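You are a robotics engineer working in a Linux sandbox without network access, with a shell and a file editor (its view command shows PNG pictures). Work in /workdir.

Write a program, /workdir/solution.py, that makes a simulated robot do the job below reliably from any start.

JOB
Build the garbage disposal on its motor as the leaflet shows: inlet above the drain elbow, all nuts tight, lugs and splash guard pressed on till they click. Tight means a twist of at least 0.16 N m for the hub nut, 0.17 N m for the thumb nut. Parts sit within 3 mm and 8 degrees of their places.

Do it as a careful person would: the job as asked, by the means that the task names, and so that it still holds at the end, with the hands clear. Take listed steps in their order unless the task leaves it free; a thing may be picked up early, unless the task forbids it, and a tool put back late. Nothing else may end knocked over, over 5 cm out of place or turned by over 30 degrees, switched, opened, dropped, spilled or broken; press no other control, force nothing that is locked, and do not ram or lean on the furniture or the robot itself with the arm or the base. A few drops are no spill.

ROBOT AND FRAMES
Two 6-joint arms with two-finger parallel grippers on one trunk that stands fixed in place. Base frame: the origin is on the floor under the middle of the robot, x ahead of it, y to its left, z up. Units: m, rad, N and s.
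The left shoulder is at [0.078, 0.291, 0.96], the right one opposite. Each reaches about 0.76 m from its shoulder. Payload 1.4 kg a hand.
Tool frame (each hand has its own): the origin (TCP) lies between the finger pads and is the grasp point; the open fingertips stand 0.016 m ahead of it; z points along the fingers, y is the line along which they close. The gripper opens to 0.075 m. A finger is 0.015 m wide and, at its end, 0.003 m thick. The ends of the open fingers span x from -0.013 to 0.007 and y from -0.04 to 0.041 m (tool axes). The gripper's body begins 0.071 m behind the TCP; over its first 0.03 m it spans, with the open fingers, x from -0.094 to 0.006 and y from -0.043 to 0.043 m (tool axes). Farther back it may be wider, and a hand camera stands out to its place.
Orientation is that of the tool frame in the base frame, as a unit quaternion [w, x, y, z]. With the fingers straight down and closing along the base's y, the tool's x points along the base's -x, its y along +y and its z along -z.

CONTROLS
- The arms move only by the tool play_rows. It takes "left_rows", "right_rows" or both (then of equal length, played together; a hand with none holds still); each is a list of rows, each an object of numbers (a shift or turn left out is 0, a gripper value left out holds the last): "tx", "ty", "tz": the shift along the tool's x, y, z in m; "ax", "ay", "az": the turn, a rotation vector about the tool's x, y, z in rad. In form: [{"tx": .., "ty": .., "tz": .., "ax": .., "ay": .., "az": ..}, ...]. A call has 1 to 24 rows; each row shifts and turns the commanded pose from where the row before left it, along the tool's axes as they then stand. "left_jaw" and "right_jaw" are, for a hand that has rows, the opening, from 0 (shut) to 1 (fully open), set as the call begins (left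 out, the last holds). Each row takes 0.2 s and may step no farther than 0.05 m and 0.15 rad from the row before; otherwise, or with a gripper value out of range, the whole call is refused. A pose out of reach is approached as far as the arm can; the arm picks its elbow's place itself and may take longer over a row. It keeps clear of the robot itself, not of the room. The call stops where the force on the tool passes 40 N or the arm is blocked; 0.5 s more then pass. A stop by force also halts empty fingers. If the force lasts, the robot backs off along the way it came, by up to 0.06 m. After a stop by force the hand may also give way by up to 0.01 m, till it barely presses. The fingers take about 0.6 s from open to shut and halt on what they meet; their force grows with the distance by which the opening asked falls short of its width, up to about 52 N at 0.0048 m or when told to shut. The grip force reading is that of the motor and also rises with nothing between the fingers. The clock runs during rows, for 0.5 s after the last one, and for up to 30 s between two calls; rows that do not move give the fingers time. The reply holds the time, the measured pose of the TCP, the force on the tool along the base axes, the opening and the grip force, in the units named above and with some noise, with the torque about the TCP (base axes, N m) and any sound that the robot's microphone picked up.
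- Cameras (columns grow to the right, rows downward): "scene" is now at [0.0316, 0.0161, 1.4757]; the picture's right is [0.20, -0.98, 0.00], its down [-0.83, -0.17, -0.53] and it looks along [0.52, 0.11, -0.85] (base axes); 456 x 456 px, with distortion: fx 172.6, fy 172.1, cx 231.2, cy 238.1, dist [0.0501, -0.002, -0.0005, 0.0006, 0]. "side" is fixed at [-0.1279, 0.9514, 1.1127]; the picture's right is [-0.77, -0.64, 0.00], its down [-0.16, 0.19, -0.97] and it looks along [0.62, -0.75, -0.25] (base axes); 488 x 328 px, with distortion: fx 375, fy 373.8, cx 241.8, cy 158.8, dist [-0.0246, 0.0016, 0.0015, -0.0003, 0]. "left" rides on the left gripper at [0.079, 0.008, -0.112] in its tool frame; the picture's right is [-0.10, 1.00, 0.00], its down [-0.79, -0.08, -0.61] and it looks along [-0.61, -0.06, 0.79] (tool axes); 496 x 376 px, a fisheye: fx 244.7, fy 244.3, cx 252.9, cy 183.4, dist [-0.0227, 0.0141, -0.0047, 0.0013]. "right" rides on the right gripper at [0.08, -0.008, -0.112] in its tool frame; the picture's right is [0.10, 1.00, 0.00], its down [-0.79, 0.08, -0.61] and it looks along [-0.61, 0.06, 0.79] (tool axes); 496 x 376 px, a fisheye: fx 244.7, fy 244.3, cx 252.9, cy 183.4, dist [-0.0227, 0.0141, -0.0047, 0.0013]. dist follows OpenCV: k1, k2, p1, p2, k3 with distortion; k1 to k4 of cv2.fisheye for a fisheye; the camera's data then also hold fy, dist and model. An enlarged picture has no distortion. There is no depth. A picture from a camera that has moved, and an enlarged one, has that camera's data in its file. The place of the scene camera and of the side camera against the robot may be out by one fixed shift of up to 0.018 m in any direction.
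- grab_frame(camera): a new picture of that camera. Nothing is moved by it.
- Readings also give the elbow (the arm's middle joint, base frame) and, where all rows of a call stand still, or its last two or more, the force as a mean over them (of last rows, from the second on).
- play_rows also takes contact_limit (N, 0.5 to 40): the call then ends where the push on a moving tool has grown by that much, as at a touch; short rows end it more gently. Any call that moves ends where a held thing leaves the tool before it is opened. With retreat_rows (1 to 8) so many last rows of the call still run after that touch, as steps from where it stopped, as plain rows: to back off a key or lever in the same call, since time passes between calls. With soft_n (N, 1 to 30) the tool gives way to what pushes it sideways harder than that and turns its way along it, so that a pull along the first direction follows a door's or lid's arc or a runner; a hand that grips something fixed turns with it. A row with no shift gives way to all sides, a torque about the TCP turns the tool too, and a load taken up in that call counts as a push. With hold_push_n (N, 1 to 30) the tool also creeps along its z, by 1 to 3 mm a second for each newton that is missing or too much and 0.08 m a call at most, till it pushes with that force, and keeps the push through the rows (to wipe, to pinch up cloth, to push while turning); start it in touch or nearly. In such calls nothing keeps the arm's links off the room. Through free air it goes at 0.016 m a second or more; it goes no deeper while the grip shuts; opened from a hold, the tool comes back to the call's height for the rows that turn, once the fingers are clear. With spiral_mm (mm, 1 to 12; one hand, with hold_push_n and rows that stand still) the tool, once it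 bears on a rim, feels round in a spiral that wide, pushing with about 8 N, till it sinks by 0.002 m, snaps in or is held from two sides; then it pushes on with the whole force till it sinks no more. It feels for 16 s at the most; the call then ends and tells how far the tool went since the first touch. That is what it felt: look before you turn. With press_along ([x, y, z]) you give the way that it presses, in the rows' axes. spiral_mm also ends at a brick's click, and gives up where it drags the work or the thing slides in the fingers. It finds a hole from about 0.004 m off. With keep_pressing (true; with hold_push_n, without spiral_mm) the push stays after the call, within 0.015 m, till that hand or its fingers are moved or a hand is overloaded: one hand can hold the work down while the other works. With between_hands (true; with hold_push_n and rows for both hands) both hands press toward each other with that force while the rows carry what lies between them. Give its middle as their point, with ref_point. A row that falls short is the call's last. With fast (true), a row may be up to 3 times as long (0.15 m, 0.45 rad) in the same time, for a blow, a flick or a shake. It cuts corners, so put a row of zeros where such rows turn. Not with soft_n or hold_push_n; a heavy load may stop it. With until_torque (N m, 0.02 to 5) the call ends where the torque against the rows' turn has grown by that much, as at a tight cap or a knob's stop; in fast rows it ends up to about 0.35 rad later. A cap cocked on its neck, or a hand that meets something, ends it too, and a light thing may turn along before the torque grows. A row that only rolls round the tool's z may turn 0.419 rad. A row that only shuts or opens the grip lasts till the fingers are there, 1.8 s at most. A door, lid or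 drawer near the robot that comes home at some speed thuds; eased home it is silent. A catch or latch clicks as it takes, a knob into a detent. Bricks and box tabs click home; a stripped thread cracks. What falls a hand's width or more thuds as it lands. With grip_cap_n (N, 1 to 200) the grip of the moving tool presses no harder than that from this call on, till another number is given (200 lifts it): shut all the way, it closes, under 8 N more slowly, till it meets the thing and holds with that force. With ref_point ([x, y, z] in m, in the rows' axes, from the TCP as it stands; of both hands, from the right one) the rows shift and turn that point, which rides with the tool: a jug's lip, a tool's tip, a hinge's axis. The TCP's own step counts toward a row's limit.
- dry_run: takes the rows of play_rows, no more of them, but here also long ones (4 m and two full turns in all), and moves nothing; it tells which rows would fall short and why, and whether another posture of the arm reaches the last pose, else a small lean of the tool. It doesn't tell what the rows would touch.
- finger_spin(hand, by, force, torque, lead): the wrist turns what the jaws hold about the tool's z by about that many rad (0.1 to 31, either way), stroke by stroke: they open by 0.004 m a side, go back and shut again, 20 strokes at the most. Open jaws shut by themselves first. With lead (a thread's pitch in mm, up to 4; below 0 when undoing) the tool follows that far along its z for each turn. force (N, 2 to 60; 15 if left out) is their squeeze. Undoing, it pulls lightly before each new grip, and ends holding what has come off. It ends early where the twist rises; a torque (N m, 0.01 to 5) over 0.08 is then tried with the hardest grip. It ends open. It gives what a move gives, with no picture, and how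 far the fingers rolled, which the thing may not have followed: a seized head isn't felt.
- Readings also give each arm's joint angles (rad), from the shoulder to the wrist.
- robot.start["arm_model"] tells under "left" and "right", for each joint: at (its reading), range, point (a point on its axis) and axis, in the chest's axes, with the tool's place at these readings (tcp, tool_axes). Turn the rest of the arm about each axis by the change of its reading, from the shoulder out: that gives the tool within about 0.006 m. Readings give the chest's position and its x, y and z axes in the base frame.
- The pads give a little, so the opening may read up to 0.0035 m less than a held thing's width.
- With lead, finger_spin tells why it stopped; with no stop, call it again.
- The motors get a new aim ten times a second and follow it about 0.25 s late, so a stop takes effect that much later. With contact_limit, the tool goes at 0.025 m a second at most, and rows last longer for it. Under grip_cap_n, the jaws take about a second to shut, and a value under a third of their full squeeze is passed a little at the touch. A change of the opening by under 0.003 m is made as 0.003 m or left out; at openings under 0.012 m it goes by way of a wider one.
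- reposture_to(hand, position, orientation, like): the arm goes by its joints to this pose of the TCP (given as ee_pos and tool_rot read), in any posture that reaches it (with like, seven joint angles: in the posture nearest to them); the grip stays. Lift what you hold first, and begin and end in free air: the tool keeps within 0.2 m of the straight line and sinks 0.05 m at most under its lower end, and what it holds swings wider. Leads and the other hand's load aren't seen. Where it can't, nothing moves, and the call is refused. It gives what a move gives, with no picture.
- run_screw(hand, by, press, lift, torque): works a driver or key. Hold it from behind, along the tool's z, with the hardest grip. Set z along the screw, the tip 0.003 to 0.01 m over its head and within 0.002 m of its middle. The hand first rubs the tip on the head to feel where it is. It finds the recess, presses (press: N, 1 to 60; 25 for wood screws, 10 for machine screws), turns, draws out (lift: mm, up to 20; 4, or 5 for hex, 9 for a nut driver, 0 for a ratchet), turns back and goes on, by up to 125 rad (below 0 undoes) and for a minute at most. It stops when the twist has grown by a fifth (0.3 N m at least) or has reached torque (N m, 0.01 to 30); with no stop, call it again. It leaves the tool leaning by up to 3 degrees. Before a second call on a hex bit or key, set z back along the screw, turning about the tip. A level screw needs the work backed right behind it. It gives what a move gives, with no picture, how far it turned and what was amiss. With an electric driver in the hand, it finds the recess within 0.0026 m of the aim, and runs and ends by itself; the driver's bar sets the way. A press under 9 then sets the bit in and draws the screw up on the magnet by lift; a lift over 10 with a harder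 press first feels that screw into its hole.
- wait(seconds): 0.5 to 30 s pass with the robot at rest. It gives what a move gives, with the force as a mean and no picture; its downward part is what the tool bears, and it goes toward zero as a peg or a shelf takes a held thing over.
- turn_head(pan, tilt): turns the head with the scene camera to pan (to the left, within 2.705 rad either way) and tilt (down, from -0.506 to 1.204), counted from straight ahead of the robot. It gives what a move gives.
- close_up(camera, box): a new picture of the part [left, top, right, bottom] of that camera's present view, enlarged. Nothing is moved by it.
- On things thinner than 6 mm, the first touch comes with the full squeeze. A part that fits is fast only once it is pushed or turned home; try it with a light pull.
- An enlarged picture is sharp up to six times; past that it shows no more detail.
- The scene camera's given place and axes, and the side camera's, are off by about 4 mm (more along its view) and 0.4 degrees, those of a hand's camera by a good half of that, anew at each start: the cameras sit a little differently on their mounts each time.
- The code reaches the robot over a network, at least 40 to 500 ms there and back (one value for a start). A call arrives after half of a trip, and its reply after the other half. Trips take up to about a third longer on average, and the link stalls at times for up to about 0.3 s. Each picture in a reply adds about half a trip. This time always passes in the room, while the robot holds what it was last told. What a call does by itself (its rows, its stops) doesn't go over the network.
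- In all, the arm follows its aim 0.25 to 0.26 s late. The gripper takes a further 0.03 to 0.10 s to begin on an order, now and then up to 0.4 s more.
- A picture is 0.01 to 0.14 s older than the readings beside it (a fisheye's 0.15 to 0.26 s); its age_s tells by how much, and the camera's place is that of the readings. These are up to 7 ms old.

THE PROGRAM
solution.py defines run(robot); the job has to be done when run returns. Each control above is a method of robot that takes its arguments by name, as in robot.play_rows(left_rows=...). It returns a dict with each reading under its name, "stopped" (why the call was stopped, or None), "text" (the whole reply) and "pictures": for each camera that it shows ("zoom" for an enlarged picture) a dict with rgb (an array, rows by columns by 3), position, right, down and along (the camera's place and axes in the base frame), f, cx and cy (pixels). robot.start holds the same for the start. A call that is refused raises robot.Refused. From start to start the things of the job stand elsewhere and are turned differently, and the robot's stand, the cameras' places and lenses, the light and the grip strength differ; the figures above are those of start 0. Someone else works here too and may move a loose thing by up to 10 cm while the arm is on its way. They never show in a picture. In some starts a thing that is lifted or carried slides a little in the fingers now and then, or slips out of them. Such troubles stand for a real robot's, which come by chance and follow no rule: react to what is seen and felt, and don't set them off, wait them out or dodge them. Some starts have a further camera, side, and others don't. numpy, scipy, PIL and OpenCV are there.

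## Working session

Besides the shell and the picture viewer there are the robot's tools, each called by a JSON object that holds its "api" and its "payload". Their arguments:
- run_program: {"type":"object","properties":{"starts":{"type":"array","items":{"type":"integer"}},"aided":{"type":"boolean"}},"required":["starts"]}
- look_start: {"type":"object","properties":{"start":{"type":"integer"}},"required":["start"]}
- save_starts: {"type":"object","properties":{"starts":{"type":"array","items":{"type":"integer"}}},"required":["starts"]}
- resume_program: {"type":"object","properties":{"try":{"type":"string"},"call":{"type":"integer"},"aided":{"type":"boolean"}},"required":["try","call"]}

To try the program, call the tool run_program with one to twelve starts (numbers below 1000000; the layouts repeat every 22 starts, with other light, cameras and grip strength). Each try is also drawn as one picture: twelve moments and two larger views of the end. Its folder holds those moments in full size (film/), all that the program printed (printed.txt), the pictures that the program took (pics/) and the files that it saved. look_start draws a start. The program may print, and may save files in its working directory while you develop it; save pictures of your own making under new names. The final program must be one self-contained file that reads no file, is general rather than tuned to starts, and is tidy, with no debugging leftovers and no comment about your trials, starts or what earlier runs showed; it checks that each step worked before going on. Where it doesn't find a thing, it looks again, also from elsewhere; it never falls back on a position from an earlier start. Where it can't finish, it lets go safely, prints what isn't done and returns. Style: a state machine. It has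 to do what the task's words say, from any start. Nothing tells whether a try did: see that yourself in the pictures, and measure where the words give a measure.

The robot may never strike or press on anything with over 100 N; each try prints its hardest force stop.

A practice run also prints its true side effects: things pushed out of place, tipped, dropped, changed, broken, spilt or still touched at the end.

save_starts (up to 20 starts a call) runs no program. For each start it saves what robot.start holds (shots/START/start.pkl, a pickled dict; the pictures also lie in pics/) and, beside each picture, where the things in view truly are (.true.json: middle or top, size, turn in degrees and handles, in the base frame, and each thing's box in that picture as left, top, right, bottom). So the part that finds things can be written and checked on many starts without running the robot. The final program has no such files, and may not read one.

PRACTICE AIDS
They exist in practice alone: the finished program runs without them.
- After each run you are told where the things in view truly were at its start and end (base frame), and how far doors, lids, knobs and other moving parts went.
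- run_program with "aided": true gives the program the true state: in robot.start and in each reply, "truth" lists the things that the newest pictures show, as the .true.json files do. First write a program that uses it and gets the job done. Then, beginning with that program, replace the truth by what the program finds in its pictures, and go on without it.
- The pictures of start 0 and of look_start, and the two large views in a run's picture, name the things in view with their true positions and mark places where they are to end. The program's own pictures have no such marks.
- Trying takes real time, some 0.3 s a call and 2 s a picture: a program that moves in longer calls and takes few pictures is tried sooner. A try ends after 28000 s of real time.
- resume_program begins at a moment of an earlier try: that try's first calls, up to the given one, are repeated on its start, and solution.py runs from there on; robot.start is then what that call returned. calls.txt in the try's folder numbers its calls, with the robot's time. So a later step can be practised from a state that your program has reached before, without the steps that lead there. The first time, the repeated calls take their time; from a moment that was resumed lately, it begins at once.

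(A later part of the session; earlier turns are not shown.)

```bash
cd /workdir; cat src/f_plan.py
```

```text
# ---------------------------------------------------------------- keeping clear

def hand_points():
    """Points on the hand in the tool frame (with the fingers shut), and the side that each moves to as they open."""
    points = []
    for z in (16, 11, 5, -3, -13, -24, -34, -46, -63):
        back, front, inner, outer = (np.interp(z, FINGER[:, 0], column) for column in FINGER.T[1:])
        for x in np.linspace(back, front, 2 + int((front - back) / 9)):
            points += [(x, s * y, z, s) for s in (1, -1) for y in (inner, outer)]
    points += [(x, y, z, 0) for x in np.linspace(-94, 6, 6) for y in np.linspace(-44, 44, 5) for z in (-64, -100)]
    points += [(-44 + 34 * np.cos(a), 34 * np.sin(a), z, 0) for a in np.arange(8) * np.pi / 4 for z in (-135, -170, -200)]
    points += [(x, y, z, 0) for x in (30, 55, 72, 98) for y in (-18, 18) for z in (-106, -134)]
    points = np.array(points, float)
    return points[:, :3] * MM, np.outer(points[:, 3], (0, 0.5, 0))


HAND_POINTS, HAND_OPENING = hand_points()
LINE_OF_SIGHT = np.linspace((0.079, 0, -0.112), (0.02, 0, 0), 12)
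PLATFORM = np.array([[-0.08, -0.44, 0.80], [0.166, 0.44, 0.86]])
PLATFORM_SOLID = (Mesh(block(*(PLATFORM.T.ravel() / MM))), np.eye(4))


class Obstacles:
    """The bulk of some things, the table and the robot's platform."""

    def __init__(self, things):
        tubes = []
        for thing in things:
            t = thing.kind.tubes
            if lean_of(thing.T) > 12 * DEG:
                X = apply(thing.T, thing.kind.points)
                middle = X.mean(0)
                tubes.append([[*middle[:2], 0, norm((X - middle)[:, :2]).max(), X[:, 2].min(), X[:, 2].max()]])
            else:
                middles = apply(thing.T, np.c_[t[:, :2], t[:, 4]])
                tubes.append(np.c_[middles[:, :2], t[:, 2:4], middles[:, 2], middles[:, 2] + t[:, 5] - t[:, 4]])
        self.tubes = np.concatenate(tubes) if tubes else np.zeros((0, 6))

    def distance(self, X, most=0.04):
        """How near the points come to a thing or the platform."""
        t = self.tubes
        if X[:, 0].min() < PLATFORM[1, 0] + most:
            most = min(most, norm(np.maximum(np.maximum(PLATFORM[0] - X, X - PLATFORM[1]), 0)).min())
        lo, hi = X.min(0) - most, X.max(0) + most
        t = t[(t[:, 5] > lo[2]) & (t[:, :2] + t[:, 3:4] > lo[:2]).all(1) & (t[:, :2] - t[:, 3:4] < hi[:2]).all(1)]
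        if not len(t):
            return most
        X = X[X[:, 2] <= t[:, 5].max() + most]
        r = np.hypot(X[:, :1] - t[:, 0], X[:, 1:2] - t[:, 1])
        out = np.maximum(r - t[:, 3], np.where(t[:, 2] > 0, t[:, 2] - r, -1))
        over = np.maximum(X[:, 2:] - t[:, 5], t[:, 4] - X[:, 2:])
        d = np.hypot(np.maximum(out, 0), np.maximum(over, 0)) + np.minimum(np.maximum(out, over), 0)
        return min(d.min(), most)

    def room(self, T, gap, load=None):
        """How near the hand at T, and the points of its load in the tool frame, come to a thing or the table."""
        X = HAND_POINTS + gap * HAND_OPENING
        X = apply(T, X if load is None else np.concatenate([X, load]))
        return min(self.distance(X), X[:, 2].min() - TABLE_Z + 4 * MM)

    def elbow_room(self, arm, a):
        """How near the forearm and the wrist come to a thing."""
        points = apply(arm.model.base, chain(a, arm.side)[0])
        return self.distance(np.r_[np.linspace(points[3], points[2], 8)[:5], points[4:5]], 0.08) - 0.045


def posture_near(arm, T):
    """Joint angles for T, or for a pose near it that is in easy reach."""
    a = arm.model.angles(T)[0]
    stretch = max(-1.0 - a[2], 0)
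    a += stretch * np.array([0, -0.5, 1, -0.5, 0, 0])
    return np.clip(a, LIMITS[:, 0] + 0.03, LIMITS[:, 1] - 0.03)


def drawn_in(arm, T, radius):
    """T drawn toward the arm's base till its wrist is within the radius."""
    knuckle = (apply(T, FINGERS_DOWN @ HAND) - arm.base) * (1, 1, 0)
    return shifted(T, knuckle * min(radius / norm(knuckle) - 1, 0))


def way_to(arm, goal, obstacles, gap):
    """The shortest of a few ways to the goal that keeps clear of the things, as a list of joint angles."""
    start = arm.T
    load = apply(arm.hold, arm.held.kind.points) if arm.held else None
    first, last = arm.angles, arm.model.angles(goal)[0]
    ends = [(T[:3, 3], obstacles.room(T, gap, load)) for T in (start, goal)]
    routes = [[first, last]]
    for z in np.arange(min(start[2, 3], goal[2, 3]) + 0.03, 1.16, 0.03):
        high = [raised(T, max(z - T[2, 3], 0)) for T in (start, goal)]
        over = [posture_near(arm, T) for T in high]
        routes.append([first, *over, last])
        for radius in (0.27, 0.19):
            inside = [posture_near(arm, drawn_in(arm, T, radius)) for T in high]
            routes += [[first, over[0], *inside, over[1], last], [first, *inside, last]]

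    def rows_needed(a, b):
        d = apart(chain(a, arm.side)[2], chain(b, arm.side)[2])
        return max(norm(d[:3]) / 0.036, norm(d[3:]) / 0.125, np.abs(a - b).max() / 0.15)

    def lack(route, enough):
        worst = 0
        for a, b in zip(route, route[1:]):
            for share in np.linspace(0, 1, 2 + int(2 * rows_needed(a, b)))[1:]:
                posture = a + share * (b - a)
                T = arm.model.true_pose(posture)
                wanted = min(0.022, *(room - 1.5 * MM + 0.25 * norm(T[:3, 3] - p) for p, room in ends))
                worst = max(worst, wanted - obstacles.room(T, gap, load), 0.004 - obstacles.elbow_room(arm, posture))
                if worst >= enough:
                    return worst
        return worst

    routes.sort(key=lambda route: sum(map(rows_needed, route, route[1:])))
    best, least = None, 0.012
    for route in routes:
        missing = lack(route, least)
        if missing < least:
            best, least = route, missing
        if least <= 0:
            break
    if best is None:
        raise Setback('no clear way for the %s arm' % arm.name)
    postures = []
    for a, b in zip(best, best[1:]):
        if np.abs(a - b).max() > 1e-4:
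            postures += list(np.linspace(a, b, 1 + int(np.ceil(rows_needed(a, b))))[1:])
    return postures or [last]


# ---------------------------------------------------------------- choosing grips

def awkwardness(arm, T, gap, rise, obstacles, spare=4 * MM):
    """What speaks against having the hand at T, and up to rise above it; infinite where it can't be."""
    a, left = arm.model.angles(T)
    if left > spare:
        left = min(left, arm.spare(raised(T, rise)))
    if left <= spare:
        return np.inf
    room = obstacles.room(T, gap)
    if room >= 1.5 * MM:
        room = min(room, obstacles.elbow_room(arm, a) - 0.004,
                   *(obstacles.room(raised(T, h), gap) for h in (0.4 * rise, rise)))
    if room < 1.5 * MM:
        return np.inf
    view = obstacles.distance(apply(raised(T, rise / 2), LINE_OF_SIGHT))
    return (2 * np.exp((spare - left) / 0.008) + 3 * np.exp((1.5 * MM - room) / 0.004)
            + 4 * np.clip(1 - view / 0.016, 0, 1) + 0.12 * a[5] ** 2 + 0.5 * a[4] ** 2)


def roll_range(arm, axis, grip, obstacles):
    """The widest range of headings of a nut on its axis in which the hand can have it by the grip."""
    outward = bearing(axis - arm.base) - bearing(-grip.T[:3, 0])
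    best = run = []
    for yaw in outward + np.arange(-2.1, 2.11, 0.1):
        T = flat(*axis, yaw) @ grip.T
        a, spare = arm.model.angles(raised(T, 0.008))
        free = (spare > 6 * MM and obstacles.elbow_room(arm, a) > 0.008
                and min(obstacles.room(T, grip.width + more) for more in (-0.003, 0.012)) > 3.5 * MM)
        run = run + [yaw] if free else []
        best = max(best, run, key=len)
    return (best[0], best[-1]) if best else (0.0, 0.0)


def best_stroke(arm, axis, kind, obstacles):
    """The grip with which a nut is turned farthest in one stroke, and its first and last heading."""
    if norm((axis - arm.base)[:2]) > 0.6:
        return None, 0.0, 0.0
    holds = [grip for grip in kind.grips[:9] if 0 <= grip.tilt < 40 * DEG]
    strokes = [(grip, *roll_range(arm, axis, grip, obstacles)[::-1]) for grip in holds]
    grip, first, last = max(strokes, key=lambda s: min(s[1] - s[2], 3.5) - 0.6 * s[0].tilt)
    length = min(first - last, 3.5)
    if kind.name == 'hub nut':
        length = (length + 0.05) // kind.period * kind.period
    return grip, (first + last + length) / 2, (first + last - length) / 2


class Transfer:
    """Which arm takes which thing by which grip, and to which pose."""

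    def __init__(self, arm, thing, grip, goal, cost):
        self.arm, self.thing, self.grip, self.goal, self.cost = arm, thing, grip, goal, cost


def cheapest(transfers):
    return min(filter(None, transfers), key=lambda t: t.cost, default=None)


class Planner:
    """Weighs the ways to take one thing from place to place among the others."""

    def __init__(self, arms, thing, things):
        self.arms, self.thing = [arm for arm in arms if arm.trusted], thing
        self.obstacles = Obstacles([t for t in things if t is not thing])
        self.known = {}

    def rate(self, arm, T, gap, rise, spare):
        key = (arm.name, gap, rise, spare, (np.round(T[:3], 4) + 0.0).tobytes())
            self.known[key] = awkwardness(arm, T, gap, rise, self.obstacles, spare)

    def near(self, *poses):
        return [arm for arm in self.arms
                if all(norm((T[:3, 3] - arm.base)[:2]) < 0.72 + self.thing.kind.radius for T in poses)]

    def taking(self, arm, source, grip):
        return self.rate(arm, source @ grip.T, grip.width + 0.014, self.thing.kind.height - grip.floor + 0.012, 3 * MM)

    def can_take(self, source, most=np.inf):
        return any(self.taking(arm, source, grip) < most for arm in self.near(source) for grip in self.thing.kind.grips)

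    def best(self, source, goals, rise=0.02, spare=3 * MM, extra=lambda arm, goal: 0.0):
        """The best transfer from the source pose to one of the goals, or None."""
        best, least = None, np.inf
        for arm in self.near(source, goals[0]):
            extras = [extra(arm, goal) for goal in goals]
            for grip in sorted(self.thing.kind.grips, key=lambda g: abs(g.tilt - 12 * DEG)):
                cost = abs(grip.tilt - 12 * DEG)
                if cost + min(extras) >= least:
                    break
                cost += self.taking(arm, source, grip)
                for goal, more in zip(goals, extras):
                    if cost + more < least:
                        total = cost + more + self.rate(arm, goal @ grip.T, grip.width + 0.006, rise, spare)
                        if total < least:
                            best, least = Transfer(arm, self.thing, grip, goal, total), total
        return best


def turns(T, period):
    """T and its like poses; with no period, T at many headings."""
    return [T @ flat(0, 0, 0, a) for a in np.arange(0, 2 * np.pi - 1e-6, period or 15 * DEG)]


# ---------------------------------------------------------------- where to build

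PLACING_REACH = {'stopper': 0.53, 'hopper': 0.55, 'mounting ring': 0.55, 'splash guard': 0.55, 'hub nut': 0.5}
EARS = [STUD_RADIUS * MM * heading(a * DEG) for a in STUD_ANGLES]


def depth_inside(hull, X):
    """How far points lie inside a convex outline."""
    sides = np.roll(hull, -1, axis=0) - hull
    to = X[..., None, :2] - hull
    return ((sides[:, 0] * to[..., 1] - sides[:, 1] * to[..., 0]) / norm(sides)).min(-1)


def platform_gap(X):
    return norm(np.maximum(np.maximum(PLATFORM[0] - X, X - PLATFORM[1]), 0)[..., :2])


def towed(T, ear, direction):
    """The poses of the motor, a centimetre apart, as it is drawn by an ear and swings in behind it."""
    poses = [T]
    for _ in range(30):
        lever, yaw = T[:3, :3] @ ear, yaw_of(T)
        yaw += 0.01 * np.cross(lever, direction)[2] / (0.055 ** 2 + lever @ lever)
        T = flat(*(apply(T, ear) + 0.01 * direction - rot(2, yaw) @ ear), yaw)
        poses.append(T)
    return poses


def site_cost(arms, T, loose):
    """The bother, counted in extra transfers, of building with the motor at T."""
    def distances(p):
        return np.array([norm((p - apply(arm.model.base, arm.base))[:2]) for arm in arms])

    cost = sum(np.interp(distances(p).min(), (0.18, 0.23, 0.44, 0.48, 0.51, 0.54, 0.6), (8, 0, 0, 0.25, 0.8, 3, 12))
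               for p in apply(T, [(0, 0, 0), *EARS]))
    middle = distances(T[:3, 3])
    for thing in loose:
        taking = distances(thing.at)
        over = middle[taking <= max(taking.min(), 0.63)].min() - PLACING_REACH.get(thing.name, 0.57)
        cost += np.interp(over, (-0.07, -0.02, 0.01), (0, 0.25, 1.2))
    return cost


def in_the_way(path, loose):
    """The loose things that the motor would run into on a path, or that it would end too close to."""
    places = np.array([T[:2, 3] for T in path])
    return [t for t in loose
            if norm(places[-1] - t.at[:2]) < 0.125 + t.kind.radius
            or norm(places[1:] - t.at[:2]).min() < min((0.125 if t.kind.height > 0.04 else 0.09) + t.kind.radius,
                                                       norm(places[0] - t.at[:2]) - 0.002)]


class Tow:
    """A way to draw the motor nearer: the arm, its grip, the motor's path, and the things to clear away first."""

    def __init__(self, arm, grip, path, blocking, cost):
        self.arm, self.grip, self.path, self.blocking, self.cost = arm, grip, path, blocking, cost


def plan_tow(arms, motor, things, hull):
    """The best way to draw the motor to a better site, or None if it is best left where it is."""
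    arms = [arm for arm in arms if arm.trusted]
    loose = [t for t in things if t.kind.grips and t is not motor and not t.fitted]
    options = []
    for k, ear in enumerate(EARS):
        for swerve in np.arange(-75, 76, 15) * DEG:
            path = towed(motor.T, ear, heading(bearing(motor.T[:3, :3] @ ear) + swerve))
            for n in range(2, len(path)):
                end = path[n][:3, 3]
                if depth_inside(hull, end) < 0.055 or platform_gap(end) < 0.15:
                    break
                blocking = in_the_way(path[:n + 1], loose)
                cost = site_cost(arms, path[n], loose) + 1 + 0.04 * n + 0.4 * swerve ** 2
                options.append((cost + sum(1 + 10 * t.kind.radius for t in blocking), k, path[:n + 1], blocking))
    best, least = None, site_cost(arms, motor.T, loose)
    obstacles = Obstacles([t for t in things if t is not motor])
    for cost, k, path, blocking in sorted(options, key=lambda o: o[0]):
        if cost >= least:
            break
        holds = [(arm, grip) for arm in arms for grip in motor.kind.grips if norm(grip.T[:2, 3] - EARS[k][:2]) < 0.04]
        efforts = [sum(awkwardness(arm, T @ grip.T, 0.036, 0.045, obstacles) for T in (path[0], path[-1])) / 4
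                   + abs(grip.tilt - 20 * DEG) for arm, grip in holds]
        if cost + min(efforts) < least:
            moved = [t for t in things if t is not motor and t not in blocking] + [Thing('motor', path[-1])]
            cramped = [t for t in loose if t not in blocking and norm(t.at - path[-1][:3, 3]) < 0.32
                       and not Planner(arms, t, moved).can_take(t.T, 2.5) and Planner(arms, t, things).can_take(t.T)]
            cost += min(efforts) + len(cramped)
            if cost < least:
                best, least = Tow(*holds[int(np.argmin(efforts))], path, blocking + cramped, cost), cost
    return best


def free_spots(thing, things, hull, arms):
    """Free places on the table for a thing, well apart, the handiest for these arms first."""
    X = grid(0.015)
    X = X[(depth_inside(hull, X) > thing.kind.foot - 0.012) & (platform_gap(X) > 0.07 + thing.kind.radius)]
    room = np.full(len(X), 0.05)
    for other in (t for t in things if t is not thing and not t.fitted):
        if other.name == 'leaflet':
            x, y, _ = apply(inv(other.T), X).T
            gap = np.hypot(np.maximum(-x, 0), np.maximum(np.abs(y) - 0.21, 0)) - 0.03
        else:
            gap = norm((X - other.at)[:, :2]) - other.kind.radius - (0.012 if other.name == 'motor' else 0)
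        room = np.minimum(room, gap - thing.kind.radius)
    X, room = X[room > 0.014], room[room > 0.014]
    cost = sum(((norm((X - arm.base)[:, :2]) - 0.38) / 0.15) ** 2 for arm in arms) - 40 * room
    spots = []
    for p in X[np.argsort(cost)]:
        if len(spots) < 14 and all(norm(p - q) > 0.04 for q in spots):
            spots.append(p)
    return spots
```

```bash
cd /workdir; cat src/g_survey.py; cat dev/harness.py dev/tail.py dev/sv2.py dev/lay.py dev/lib.py dev/fake.py res.sh lg.sh
```

```text
# ---------------------------------------------------------------- finding things

COUNTS = {'leaflet': 1, 'motor': 1, 'hopper': 1, 'gasket': 1, 'grind ring': 1, 'mounting ring': 1, 'turntable': 1,
          'splash guard': 1, 'stopper': 1, 'seal': 1, 'lug': 2, 'hub nut': 1, 'thumb nut': 3}


def grid(spacing, lo=(-0.12, -1.1), hi=(0.95, 1.1)):
    x, y = np.meshgrid(np.arange(lo[0], hi[0], spacing), np.arange(lo[1], hi[1], spacing))
    return np.c_[x.ravel(), y.ravel(), np.full(x.size, TABLE_Z)]


def reach_to(X):
    """The level distance of points from the nearer arm's base."""
    return np.min([norm((X - arm_base(side))[..., :2]) for side in SIDES.values()], axis=0)


def colours_at(view, X):
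    """Brightness, red over green and green over blue (all as logs) at those of the points that are in view."""
    uv = view.project(X)
    u, v = np.round(uv[view.inside(uv, 1)]).astype(int).T
    r, g, b = view.smooth(1.0)[0][v, u].T
    return np.c_[g, r - g, g - b]


def table_colour(view, X):
    """The colour of the table: the widest bright and warm stretch among the points."""
    seen = colours_at(view, X)
    warmth = np.exp(seen[:, 0]) * (np.clip(seen[:, 1], -1, 0.25) + np.clip(seen[:, 2], -1, 0.3))
    return np.median(seen[warmth >= np.percentile(warmth, 75)], axis=0)


def like_table(seen, table):
    d = seen - table
    return (d[:, 0] > -1.0) & (np.abs(d[:, 1]) < 0.07) & (np.abs(d[:, 2]) < 0.09)


def looks_right(view, thing, table, others):
    """Whether a thing has its colour and lies on the table."""
    mesh, kind = thing.kind.mesh, thing.kind
    tops = apply(thing.T, mesh.quads.mean(1))[mesh.quad_normals @ thing.T[2, :3] > 0.7]
    own = colours_at(view, tops[~hidden(view, tops, [thing.solid, *others])])
    ring = np.array([thing.at + (kind.radius + 0.008) * heading(a) for a in np.arange(0, 6.28, 0.2)])
    ring[:, 2] = TABLE_Z
    around = colours_at(view, ring[~hidden(view, ring, [thing.solid, *others])])
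    plain = like_table(around, table)
    if len(own) < 3 or plain.sum() < max(3, 0.45 * len(around)):
        return False
    light, red, yellow = np.median(own, axis=0) - np.median(around[plain], axis=0)
    thing.dbg = (light, red, yellow, plain.mean())  #DBG
    warmth = red + yellow
    black = -0.6 < warmth < 0.06 and light < -0.4
    steel = -0.6 < warmth < (0.02 if thing.name == 'grind ring' else -0.04) and light > -0.6
    return {'gasket': red > 0.35, 'seal': warmth < -0.6, 'lug': yellow > 0.1, 'thumb nut': black,
            'splash guard': black}.get(thing.name, steel)


def face(view, thing, others):
    """Turns the motor or the hopper to that one of its three like headings in which its pipe shows best."""
    poses, gains = [thing.T @ flat(0, 0, 0, k * 120 * DEG) for k in range(3)], []
    for T in poses:
        X, along = outline(view, PIPES[thing.name], T, [(thing.kind.mesh, T), *others], 2000)[:2]
        gain = 0.0
        if len(X):
            evidence, place = edge_evidence(view, *edge_normals(view, T, X, along), 5, 1.0)
            gain = ((evidence * np.exp(-0.5 * (place / 2) ** 2)).max(1) - 0.4).sum() / view.scale_at(thing.at) / MM
        gains.append(gain)
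    gains[0] += thing.sureness
    note('face', thing.name, *gains)  #DBG
    thing.T, thing.sureness = poses[int(np.argmax(gains))], np.diff(np.sort(gains))[1]


def overhead(views, X, scale=900):
    """One view straight down on the points of the table, from views that were taken from one place."""
    T = pose(views[0].T[:3, 3], np.diag([1.0, -1.0, -1.0]))
    f = scale * (T[2, 3] - TABLE_Z)
    uv = (X - T[:3, 3])[:, :2] * (scale, -scale)
    c = 0.04 * scale - uv.min(0)
    size = tuple(int(n) for n in np.ptp(uv, axis=0) + 0.08 * scale)
    total = np.zeros((size[1], size[0], 4), np.float32)
    for view in views:
        ramps = [np.minimum(np.arange(n), np.arange(n)[::-1]).clip(0, 30) / 30 for n in view.rgb.shape[:2]]
        weight = np.outer(*ramps)[..., None].astype(np.float32) ** 2
        intrinsics = [np.array([[k, 0, m[0]], [0, k, m[1]], [0, 0, 1]]) for k, m in ((f, c), (view.f, view.c))]
        warp = intrinsics[0] @ T[:3, :3].T @ view.T[:3, :3] @ np.linalg.inv(intrinsics[1])
        total += cv2.warpPerspective(np.dstack([view.rgb * weight, weight]), warp, size)
    return View(np.round(total[..., :3] / (total[..., 3:] + 1e-6)).astype(np.uint8), T, f, *c)


def likely_poses(view, kind, cells, half, others, count):
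    """The poses on the table, within half of one of the cells' poses, at which a kind's outline fits best."""
    found = []
    for T in cells:
        middle = apply(T, kind.mesh.middle)
        scale = view.scale_at(middle)
        near = [(m, S) for m, S in others if norm(view.project(S[:3, 3]) - view.project(middle)) < 0.3 * scale]
        shrink = int(np.clip(kind.radius * scale / 16, 2, 4))
        for score, shift in sweep(view, kind.mesh, T, near if half < 0.04 else (), half * scale, shrink, 3):
            found.append((score, shifted(T, view.on_plane(view.project(middle) + shift, middle[2]) - middle)))
    best = []
    for score, T in sorted(found, key=lambda c: -c[0]):
        if len(best) < count and all(norm(T[:3, 3] - S[:3, 3]) > 0.015 + 0.2 * kind.radius for S in best):
            best.append(T)
    return best


def all_yaws(kind):
    period = 120 * DEG if kind.name in PIPES else kind.period
    return np.arange(0, period - 1e-6, 12 * DEG) if period else (0.0,)


def overlap(a, b):
    """Whether two things on the table would stand in each other's way."""
    if b.name == 'leaflet':
        x, y, _ = apply(inv(b.T), a.at)
        return abs(y) < 0.21 and -a.kind.foot < x < 0.2
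    return norm((a.at - b.at)[:2]) < a.kind.foot + b.kind.foot - 0.004


def search(view, names, region, known, table, hiding=(), half=0.06):
    """Finds things of the names (one name for each thing) in a view, near the region's points of the table."""
    cells = [flat(*(2 * half * c)) for c in np.unique(np.round(region[:, :2] / (2 * half)), axis=0)]
    found = []
    for group in (set(PIPES), set(COUNTS) - set(PIPES)):
        others = [t.solid for t in known + found] + list(hiding)
        rivals = []
        for name in sorted(group & set(names)):
            kind = KINDS[name]
            big = kind.radius > 0.03
            least = 0.66 if 'nut' in name else 0.56
            starts = [T @ flat(0, 0, 0, a * DEG) for T in cells for a in ((0, 45, 90, 135) if name == 'lug' else (0,))]
            things = [Thing(name, T) for T in likely_poses(view, kind, starts, half + 0.006, others, 12 if big else 60)]
            likely = (t for t in things
                      if not any(overlap(t, u) for u in known + found) and looks_right(view, t, table, others))
            for thing in itertools.islice(likely, names.count(name) + (2 if big else 4)):
                cov = spread((10, 10, 0.5) if big else (3, 3, 0.5), (0.2, 0.2, 7))
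                fit = locate(view, kind.mesh, thing.T, cov, others, all_yaws(kind))
                thing.T = level(fit.T, TABLE_Z)
                whole = len(outline(view, kind.mesh, fit.T)[0])
                ok = looks_right(view, thing, table, others)  #DBG
                note('   cand', name, thing.T, fit.score, fit.points, whole, ok, *getattr(thing, 'dbg', ()))  #DBG
                if fit.score > least and fit.points > 0.55 * whole and looks_right(view, thing, table, others):
                    rivals.append((fit.score, thing))
        for score, thing in sorted(rivals, key=lambda c: -c[0]):
            wanted = names.count(thing.name) > sum(t.name == thing.name for t in found)
            if wanted and not any(overlap(thing, t) for t in found):
                found.append(thing)
    return found


class Head:
    """The scene camera."""

    def __init__(self, robot):
        self.robot, self.lens = robot, robot.start['pictures']['scene']
        self.T = camera_pose(self.lens)
        self.table = self.top = None

    def wide_view(self):
        picture = self.robot.grab_frame(camera='scene')['pictures']['scene']
        rgb, f, cx, cy = straightened(picture, 1.3 * picture['f'], (700, 640))
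        return View(rgb, self.T, f, cx, cy)

    def enlarged(self, box):
        picture = self.robot.close_up(camera='scene', box=[float(x) for x in box])['pictures']['zoom']
        return View(picture['rgb'], self.T, picture['f'], picture['cx'], picture['cy'])

    def close_view(self, centre, radius):
        return self.enlarged(box_round(self.lens, apply(inv(self.T), centre), radius))

    def find_table(self, view):
        """Learns the table's colour, and gives the points of it that show in a wide view."""
        X = grid(0.015)
        X = X[(reach_to(X) < 0.82) & view.inside(view.project(X), 2)]
        self.table = table_colour(view, X[(X[:, 0] > 0.25) & (reach_to(X) < 0.65)])
        seen = colours_at(view, X)
        X = X[like_table(seen, self.table) & (seen[:, 0] > self.table[0] - 0.7)]
        crowd = (norm(X[:, None, :2] - X[:, :2]) < 0.035).sum(1)
        return X[crowd >= 13]

    def table_view(self, X):
        """A sharp view from above on the points of the table."""
        size = self.lens['rgb'].shape[1]
        rim = np.concatenate([X + 0.02 * heading(a) for a in np.arange(4) * np.pi / 2])
        uv = np.clip(lens_pixels(self.lens, apply(inv(self.T), rim)), 4, size - 4)
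        side, views = 0.45 * self.lens['f'], []
        for row in np.unique((uv[:, 1] - uv[:, 1].min()) // side):
            top = uv[:, 1].min() + row * side
            u = uv[(uv[:, 1] >= top) & (uv[:, 1] < top + side), 0]
            for left in u.min() + side * np.unique((u - u.min()) // side):
                corner = np.minimum((left - 4, top - 4), size - side - 8)
                views.append(self.enlarged([*corner, *(corner + side + 8)]))
        return overhead(views, X)

    def find_leaflet(self, view):
        kind = KINDS['leaflet']
        X = grid(0.14, hi=(1.05, 1.1))
        cells = [flat(*p, bearing(p) + a * DEG) for p in X[(norm(X[:, :2]) > 0.5) & (reach_to(X) < 0.9)]
                 for a in range(-42, 43, 7)]
        fits = [locate(view, kind.mesh, T, spread((20, 20, 8), (0.5, 0.5, 6)), (), np.array([0, -4, 4]) * DEG)
                for T in likely_poses(view, kind, cells, 0.075, (), 4)]
        face_points = np.array([(0.5 * s, y, 0.866 * s) for s in np.arange(0.01, 0.3, 0.02)
                                for y in np.arange(-0.2, 0.21, 0.02)])
        for fit in sorted(fits, key=lambda f: -f.score):
            seen = colours_at(view, apply(fit.T, face_points))[:, 0] - self.table[0]
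            note('leaflet', fit.score, fit.T, len(seen), np.median(seen), seen.std())  #DBG
            if fit.score > 0.6 and len(seen) > 250 and np.median(seen) > -0.45 and seen.std() > 0.12:
                return [Thing('leaflet', fit.T)]
        return []

    def straighten(self, view, things):
        """Corrects the camera's height and lean so that the big things stand on the table, and measures all anew."""
        eye = self.T[:3, 3]
        parts = [t for t in things if t.name != 'leaflet']
        H, g = np.diag(np.array([12 * MM, 0.4 * DEG, 0.4 * DEG]) ** -2), np.zeros(3)
        for thing in (t for t in parts if t.kind.radius > 0.03):
            others = [t.solid for t in things if t is not thing]
            fit = refine(view, thing.kind.mesh, thing.T, thing.T, spread(20, (0.5, 0.5, 3)), others, (3, 2, 1.5))
            thing.T = fit.T
            row = np.array([1, (thing.at - eye)[1], -(thing.at - eye)[0]])
            weight = 1 / (fit.cov[2, 2] + (2 * MM) ** 2)
            H, g = H + weight * np.outer(row, row), g + weight * row * (TABLE_Z - thing.at[2])
        rise, roll, pitch = np.linalg.solve(H, g)
        change = nudge(self.T, np.array([0, 0, rise, roll, pitch, 0])) @ inv(self.T)
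        note('straighten', rise * 1e3, roll / DEG, pitch / DEG)  #DBG
        self.T, view.T = change @ self.T, change @ view.T
        for thing in things:
            middle = apply(change @ thing.T, thing.kind.mesh.middle)
            ground = view.on_plane(view.project(middle), TABLE_Z + thing.kind.mesh.middle[2])
            thing.T = flat(*ground[:2], TABLE_Z, yaw_of(thing.T))
        for thing in parts:
            others = [t.solid for t in things if t is not thing]
            fit = refine(view, thing.kind.mesh, thing.T, thing.T, spread((3, 3, 0.2), (0.1, 0.1, 5)), others, (2, 1.5))
            thing.T = level(fit.T, TABLE_Z)
            if thing.name in PIPES:
                face(view, thing, others)


# ================================================================ development harness
import pickle, json, os, sys, time, glob, traceback
np.set_printoptions(precision=2, suppress=True, linewidth=200)
CFG = json.load(open('/workdir/dev/cfg.json'))
LOG = open('log.txt', 'w', buffering=1)
CLOCK = {'t': 0.0, 'n': 0, 'real': time.time(), 'truth': None}
def _fmt(x):
    if isinstance(x, np.ndarray) and x.shape == (6,): return '[' + ' '.join('%.1f' % v for v in x[:3] * 1e3) + ' | ' + ' '.join('%.1f' % v for v in x[3:] / DEG) + ']'
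    if isinstance(x, np.ndarray) and x.shape == (4, 4): return '(%.1f %.1f %.1f y%.0f l%.1f)' % (*(x[:3, 3] * 1e3), yaw_of(x) / DEG, lean_of(x) / DEG)
    if isinstance(x, np.ndarray) and x.ndim == 1 and len(x) <= 3: return '[' + ' '.join('%.1f' % v for v in x * 1e3) + ']'
    if isinstance(x, (float, np.floating)): return '%.3g' % x
    return str(x)
def note(*a): print('%d %.0f' % (CLOCK['n'], CLOCK['t']), *map(_fmt, a), file=LOG)
def shot(view, items, tag, others=()):
    im = (255 * (view.rgb[..., ::-1] / 255.) ** .6).astype(np.uint8)
    for n, (m, T) in enumerate(items):
        try: X = outline(view, m, T, [it for j, it in enumerate(items) if j != n] + list(others), 250)[0]
        except Exception: continue
        for u in view.project(apply(T, X)):
            cv2.circle(im, (int(round(u[0] * 16)), int(round(u[1] * 16))), 11, [(0, 0, 255), (0, 200, 0), (255, 255, 0), (255, 0, 255)][n % 4], -1, cv2.LINE_AA, 4)
    os.makedirs('ov', exist_ok=True)
    cv2.imwrite('ov/%04d_%s.jpg' % (CLOCK['n'], tag.replace(' ', '')), im)
    if CFG.get('keep'): pickle.dump(dict(rgb=view.rgb, T=view.T, f=view.f, c=view.c, items=[T for m, T in items], tag=tag, truth=CLOCK['truth'], others=[(next((k for k, v in MESHES.items() if v is m), 'palm' if m is PALM else 'platform' if m is PLATFORM_SOLID[0] else float(2 * (m.ends[0, 0, 1] - .0039))), T) for m, T in others]), open('ov/%04d_%s.pkl' % (CLOCK['n'], tag.replace(' ', '')), 'wb'))
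class Spy:
    def __init__(s, robot): s.robot = robot; s.start = robot.start; s.Refused = robot.Refused; CLOCK['t'] = robot.start['t']; CLOCK['truth'] = robot.start.get('truth'); s.calls = open('spy.txt', 'w', buffering=1)
    def __getattr__(s, name):
        def call(**kw):
            r = getattr(s.robot, name)(**kw); CLOCK['n'] += 1; CLOCK['t'] = r.get('t', CLOCK['t'])
            if r.get('truth'): CLOCK['truth'] = r['truth']
            print(CLOCK['n'], name, {k: (len(v) if k.endswith('rows') else v) for k, v in kw.items()}, '\n   ', r['text'].replace('\n', '; '), file=s.calls)
            if r.get('stopped'): note('STOPPED', r['stopped'][:160])
            return r
        return call
KIND = {'disposal motor': 'motor', 'shaft seal': 'seal', 'chamber gasket': 'gasket', 'disposal hopper': 'hopper', 'disposal stopper': 'stopper', 'swivel lug': 'lug'}
def tkind(t): return KIND.get(t['name'], t['name'])
def tpose(t):
    k = tkind(t); y = np.radians(t['yaw']); o = np.array({'motor': (11, 0), 'hopper': (-13.5, 0), 'mounting ring': (0, -2.5)}.get(k, (0, 0)) + (0,)) * MM
    c = np.array(t['centre']) - rot(2, y) @ o
    return flat(c[0], c[1], t['foot_top_z'][0], y + (30 * DEG if k == 'mounting ring' else 0))
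def truth_of(name): return [(t['centre'], t['foot_top_z'], t['yaw'], t['tilt']) for t in CLOCK['truth'] or [] if tkind(t) == name]
class _P(pickle.Pickler):
    def persistent_id(s, o):
        if isinstance(o, Spy): return ('robot',)
        if isinstance(o, type) and o.__module__ == Arm.__module__: return ('cls', o.__name__)
        if isinstance(o, Kind): return ('kind', o.name)
def checkpoint(job, tag):
    os.makedirs('ck', exist_ok=True); note('== CHECKPOINT', tag, 'real %.0f cpu %.0f' % (time.time() - CLOCK['real'], time.process_time()))
    with open('ck/%04d.pkl' % CLOCK['n'], 'wb') as f: _P(f).dump(job)
def restore(spy):
    src, n = CFG['resume']; CLOCK['n'] = n
    class U(pickle.Unpickler):
        def persistent_load(s, k): return spy if k[0] == 'robot' else KINDS[k[1]] if k[0] == 'kind' else globals()[k[1]]
    job = U(open('/workdir/runs/%s/ck/%04d.pkl' % (src, n), 'rb')).load()
    for t in job.things: t.__dict__.setdefault('squash', 1.0)
    return job
_run = run
def run(robot):
    try: _run(robot)
    except Exception: note('CRASH', ''.join(traceback.format_exc().splitlines(True)[-7:]))
from lib import *
V=len(sys.argv)>2
def _fmt(x):
    if isinstance(x,np.ndarray) and x.shape==(4,4): return '(%.0f %.0f %.0f y%.0f)'%(*(x[:3,3]*1e3),yaw_of(x)/DEG)
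    return '%.2f'%x if isinstance(x,(float,np.floating)) else str(x)
def note(*a):
    if V or not a[0].startswith('   '): print(*map(_fmt,a))
exec(compile(open('/workdir/src/g_survey.py').read(),'g','exec'))
class R:
    def __init__(s,d): s.d=d;s.start={'pictures':{'scene':d['pic']}};s.n=0
    def grab_frame(s,camera): return {'pictures':{'scene':s.d['pic']}}
    def close_up(s,camera,box):
        s.n+=1;p=s.d['pic'];a=cv2.undistortPoints(np.array(box).reshape(2,1,2),np.array([[p['f'],0,p['cx']],[0,p['fy'],p['cy']],[0,0,1]]),np.array(p['dist'])).reshape(2,2)
        f=456/np.abs(a[1]-a[0]).max();c=228-a.mean(0)*f;out=np.zeros((456,456,3),np.uint8)
        for b,t in s.d['tiles']:
            k=f/t['f'];cv2.warpAffine(t['rgb'],np.array([[k,0,c[0]-k*t['cx']],[0,k,c[1]-k*t['cy']]]),(456,456),out,cv2.INTER_LINEAR,cv2.BORDER_TRANSPARENT)
        return {'pictures':{'zoom':dict(rgb=out,f=f,cx=c[0],cy=c[1])}}
ims=[]
for s in sys.argv[1].split(','):
    d=pickle.load(open(glob.glob(f'/workdir/runs/03[12]_start{s}/scene.pkl')[0],'rb'));r=R(d);h=Head(r);t0=time.time();print('#### start',s)
    w=h.wide_view();X=h.find_table(w);known=h.find_leaflet(w);t1=time.time()
    v=h.table_view(X);t2=time.time()
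    names=[n for n,c in COUNTS.items() if n!='leaflet' for _ in range(c)]
    th=known+search(v,names,X,known,h.table);t3=time.time();h.straighten(v,th)
    print('tiles',r.n,v.rgb.shape,'t %.1f %.1f %.1f %.1f'%(t1-t0,t2-t1,t3-t2,time.time()-t3),'missing',[n for n in COUNTS if sum(t.name==n for t in th)<COUNTS[n]])
    tr={(t['name'],tuple(t['centre'])):t for t in d['truth']}.values();E=[]
    for t in th[len(known):]:
        T=min((tpose(u) for u in tr if tkind(u)==t.name),key=lambda T:norm(T[:3,3]-t.at));E.append(np.r_[(t.at-T[:3,3])[:2]*1e3,wrap(yaw_of(t.T)-yaw_of(T)+(t.name=='hub nut')*30*DEG,t.kind.period or 1e-9)/DEG,T[:2,3]])
    E=np.array(E);m=np.median(E[:,:2],0);print('shift',m,' '.join('%s %.1f,%.1f,%.0f;'%(t.name[:5],*(e[:2]-m),e[2]) for t,e in zip(th[len(known):],E)))
    im=draw(v,[t.solid for t in th],k=1)
    for u in v.project(X): cv2.circle(im,(int(u[0]),int(u[1])),1,(255,0,0))
    ims.append(np.rot90(im).copy())
cv2.imwrite('/workdir/view/a.png',np.vstack([np.pad(cv2.resize(i,None,fx=.6,fy=.6,interpolation=cv2.INTER_AREA),((0,0),(0,1200-int(round(i.shape[1]*.6))),(0,0))) for i in ims]))
from lib import *
def layout(s):
    th={}
    for f in sorted(glob.glob(f'/workdir/shots/{s}/pics/*.true.json')):
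        for t in json.load(open(f))['things']: th[(t['name'],tuple(t['centre']))]=t
    return [Thing(tkind(t),tpose(t)) for t in th.values() if tkind(t) in KINDS],[t for t in th.values() if tkind(t) not in KINDS]
AB={'motor':'M','seal':'se','turntable':'T','lug':'l','hub nut':'h','grind ring':'G','gasket':'Ga','hopper':'H','thumb nut':'t','mounting ring':'R','splash guard':'S','stopper':'st'}
K=235
def px(p): return (int(235-K*p[1]),int(225-K*p[0]))
def plot(things,title,extra=()):
    im=np.full((232,470,3),255,np.uint8)
    for sd in(1,-1):
        for r,c in((.48,(200,255,200)),(.655,(200,200,255))): cv2.circle(im,px((.06,.3*sd)),int(r*K),c,1)
    cv2.rectangle(im,px((.166,.44)),px((0,-.44)),(220,220,220),-1)
    for t in things:
        for x,y,ri,ro,z0,z1 in t.kind.tubes: cv2.circle(im,px(apply(t.T,(x,y,0))),max(1,int(ro*K)),(0,0,200) if t.name=='motor' else (120,60,0),1,cv2.LINE_AA)
        u=px(t.at);cv2.putText(im,AB[t.name],(u[0]-5,u[1]+(4 if t.kind.radius>.03 else -4)),0,.33,(0,0,0),1)
    for e in extra:
        c=np.array(e['centre']);d=heading(e['yaw']*DEG)*e['size'][0]/2;cv2.line(im,px(c-d),px(c+d),(0,150,150),2)
    cv2.putText(im,title,(3,225),0,.5,(0,0,0),1);im[0]=im[:,0]=0
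    return im
def sheet(ims,cols=4):
    while len(ims)%cols: ims.append(np.zeros_like(ims[0]))
    cv2.imwrite('/workdir/view/a.png',np.vstack([np.hstack(ims[i:i+cols]) for i in range(0,len(ims),cols)]))
if __name__=='__main__':
    ims=[]
    for s in range(22):
        th,ex=layout(s);ims.append(plot(th,'%d (%d)'%(s,len(th)),ex))
    sheet(ims)
import os,pickle,glob,json,time,sys
os.environ.setdefault('OMP_NUM_THREADS','1');os.environ.setdefault('OPENBLAS_NUM_THREADS','1')
for _f in ('a_geom','b_shapes','c_vision','d_kin'): exec(compile(open(f'/workdir/src/{_f}.py').read(),_f,'exec'))
np.set_printoptions(precision=2,suppress=True,linewidth=170)
from mont import mont
def mkview(p,T=None): return View(p['rgb'],camera_pose(p) if T is None else T,p['f'],p['cx'],p['cy'])
def draw(view,items,k=2,gamma=.6,flip=False,crop=None,others=()):
    im=(255*(view.rgb[...,::-1]/255.)**gamma).astype(np.uint8)
    im=cv2.resize(im,None,fx=k,fy=k,interpolation=cv2.INTER_CUBIC)
    U=[]
    for n,(m,T) in enumerate(items):
        X=outline(view,m,T,[it for j,it in enumerate(items) if j!=n]+list(others),500)[0]
        for u in (view.project(apply(T,X))+.5)*k-.5:
            cv2.circle(im,(int(round(u[0]*16)),int(round(u[1]*16))),14,[(0,0,255),(0,255,0),(255,255,0),(255,0,255)][n%4],-1,cv2.LINE_AA,4);
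            if n==0:U.append(u)
    if crop and len(U):
        U=np.array(U);c=(U.max(0)+U.min(0))/2;h=(U.max(0)-U.min(0)).max()/2*crop
        im=cv2.getRectSubPix(im,(int(2*h),int(2*h)),tuple(map(float,c)))
    return im[::-1,::-1].copy() if flip else im
KIND={'disposal motor':'motor','shaft seal':'seal','chamber gasket':'gasket','disposal hopper':'hopper','disposal stopper':'stopper','swivel lug':'lug'}
def tkind(t): return KIND.get(t['name'],t['name'])
def tpose(t):
    k=tkind(t);y=np.radians(t['yaw']);o=np.array({'motor':(11,0),'hopper':(-13.5,0),'mounting ring':(0,-2.5)}.get(k,(0,0))+(0,))*MM
    c=np.array(t['centre'])-rot(2,y)@o
    return flat(c[0],c[1],t['foot_top_z'][0],y+(30*DEG if k=='mounting ring' else 0))
# dry run of solution.py against a crude kinematic stand-in, to catch slips of the pen
import runpy,pickle,json,os,sys,numpy as np
os.makedirs('/tmp/fk',exist_ok=True);os.chdir('/tmp/fk')
G=runpy.run_path('/workdir/solution.py');G=G['run'].__globals__
s=int(sys.argv[1]);st=pickle.load(open(f'/workdir/shots/{s}/start.pkl','rb'));st['truth']=json.load(open(f'/workdir/shots/{s}/pics/000_scene.true.json'))['things']
Rot=G['Rotation']
class R:
    class Refused(Exception): pass
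    def __init__(s):
        s.start=st;s.r=dict(st);s.r['stopped']=None
    def play_rows(s,**k):
        for h in('left','right'):
            if h+'_rows' not in k: continue
            w,x,y,z=s.r[h+'_tool_rot'];M=Rot.from_quat([x,y,z,w]).as_matrix();p=np.array(s.r[h+'_ee_pos'])
            assert 1<=len(k[h+'_rows'])<=24
            for row in k[h+'_rows']:
                t=np.array([row.get(c,0) for c in('tx','ty','tz')]);a=np.array([row.get(c,0) for c in('ax','ay','az')])
                assert np.linalg.norm(t)<=.05*(3 if k.get('fast') else 1) and (np.linalg.norm(a)<=.15*(3 if k.get('fast') else 1) or abs(a[2])<=.419),row
                p=p+M@t;M=M@Rot.from_rotvec(a).as_matrix();s.r['t']+=.2
            q=Rot.from_matrix(M).as_quat();s.r[h+'_tool_rot']=[q[3],*q[:3]];s.r[h+'_ee_pos']=list(p)
            if h+'_jaw' in k: s.r[h+'_finger_gap']=k[h+'_jaw']*.075 or G.get('FAKE_W',0)
        s.r['t']+=.7;return dict(s.r)
    def wait(s,**k): return dict(s.r)
    turn_head=finger_spin=wait
    def grab_frame(s,camera): return dict(text='',pictures={camera:st['pictures'][camera]})
    def close_up(s,camera,box): return dict(text='',pictures={'zoom':st['pictures'][camera]})
G['locate']=lambda v,m,T,cov,*a,**k:G['Fit'](T,G['spread'](.3,.1),.8,300)
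G['refine']=lambda v,m,T,*a,**k:G['Fit'](T,G['spread'](.3,.1),.8,300)
G['shot']=lambda *a,**k:None
_p=G['Bench'].pick
def pick(b,arm,thing,grip,*a,**k): G['FAKE_W']=grip.width-.001;return _p(b,arm,thing,grip,*a,**k)
G['Bench'].pick=pick
G['run'](R())
#!/bin/bash
# res.sh RUN CALL : set the checkpoint to resume from
echo "{\"keep\":1,\"resume\":[\"$(basename $(ls -d /workdir/runs/$1_*|head -1))\",$2]}" > /workdir/dev/cfg.json; cat /workdir/dev/cfg.json
#!/bin/bash
cd /workdir; d=${D:-$(ls -d runs/* | tail -1)}; grep -v -e ' self ' -e ' travel ' -e ' fingers ' $d/log.txt
```

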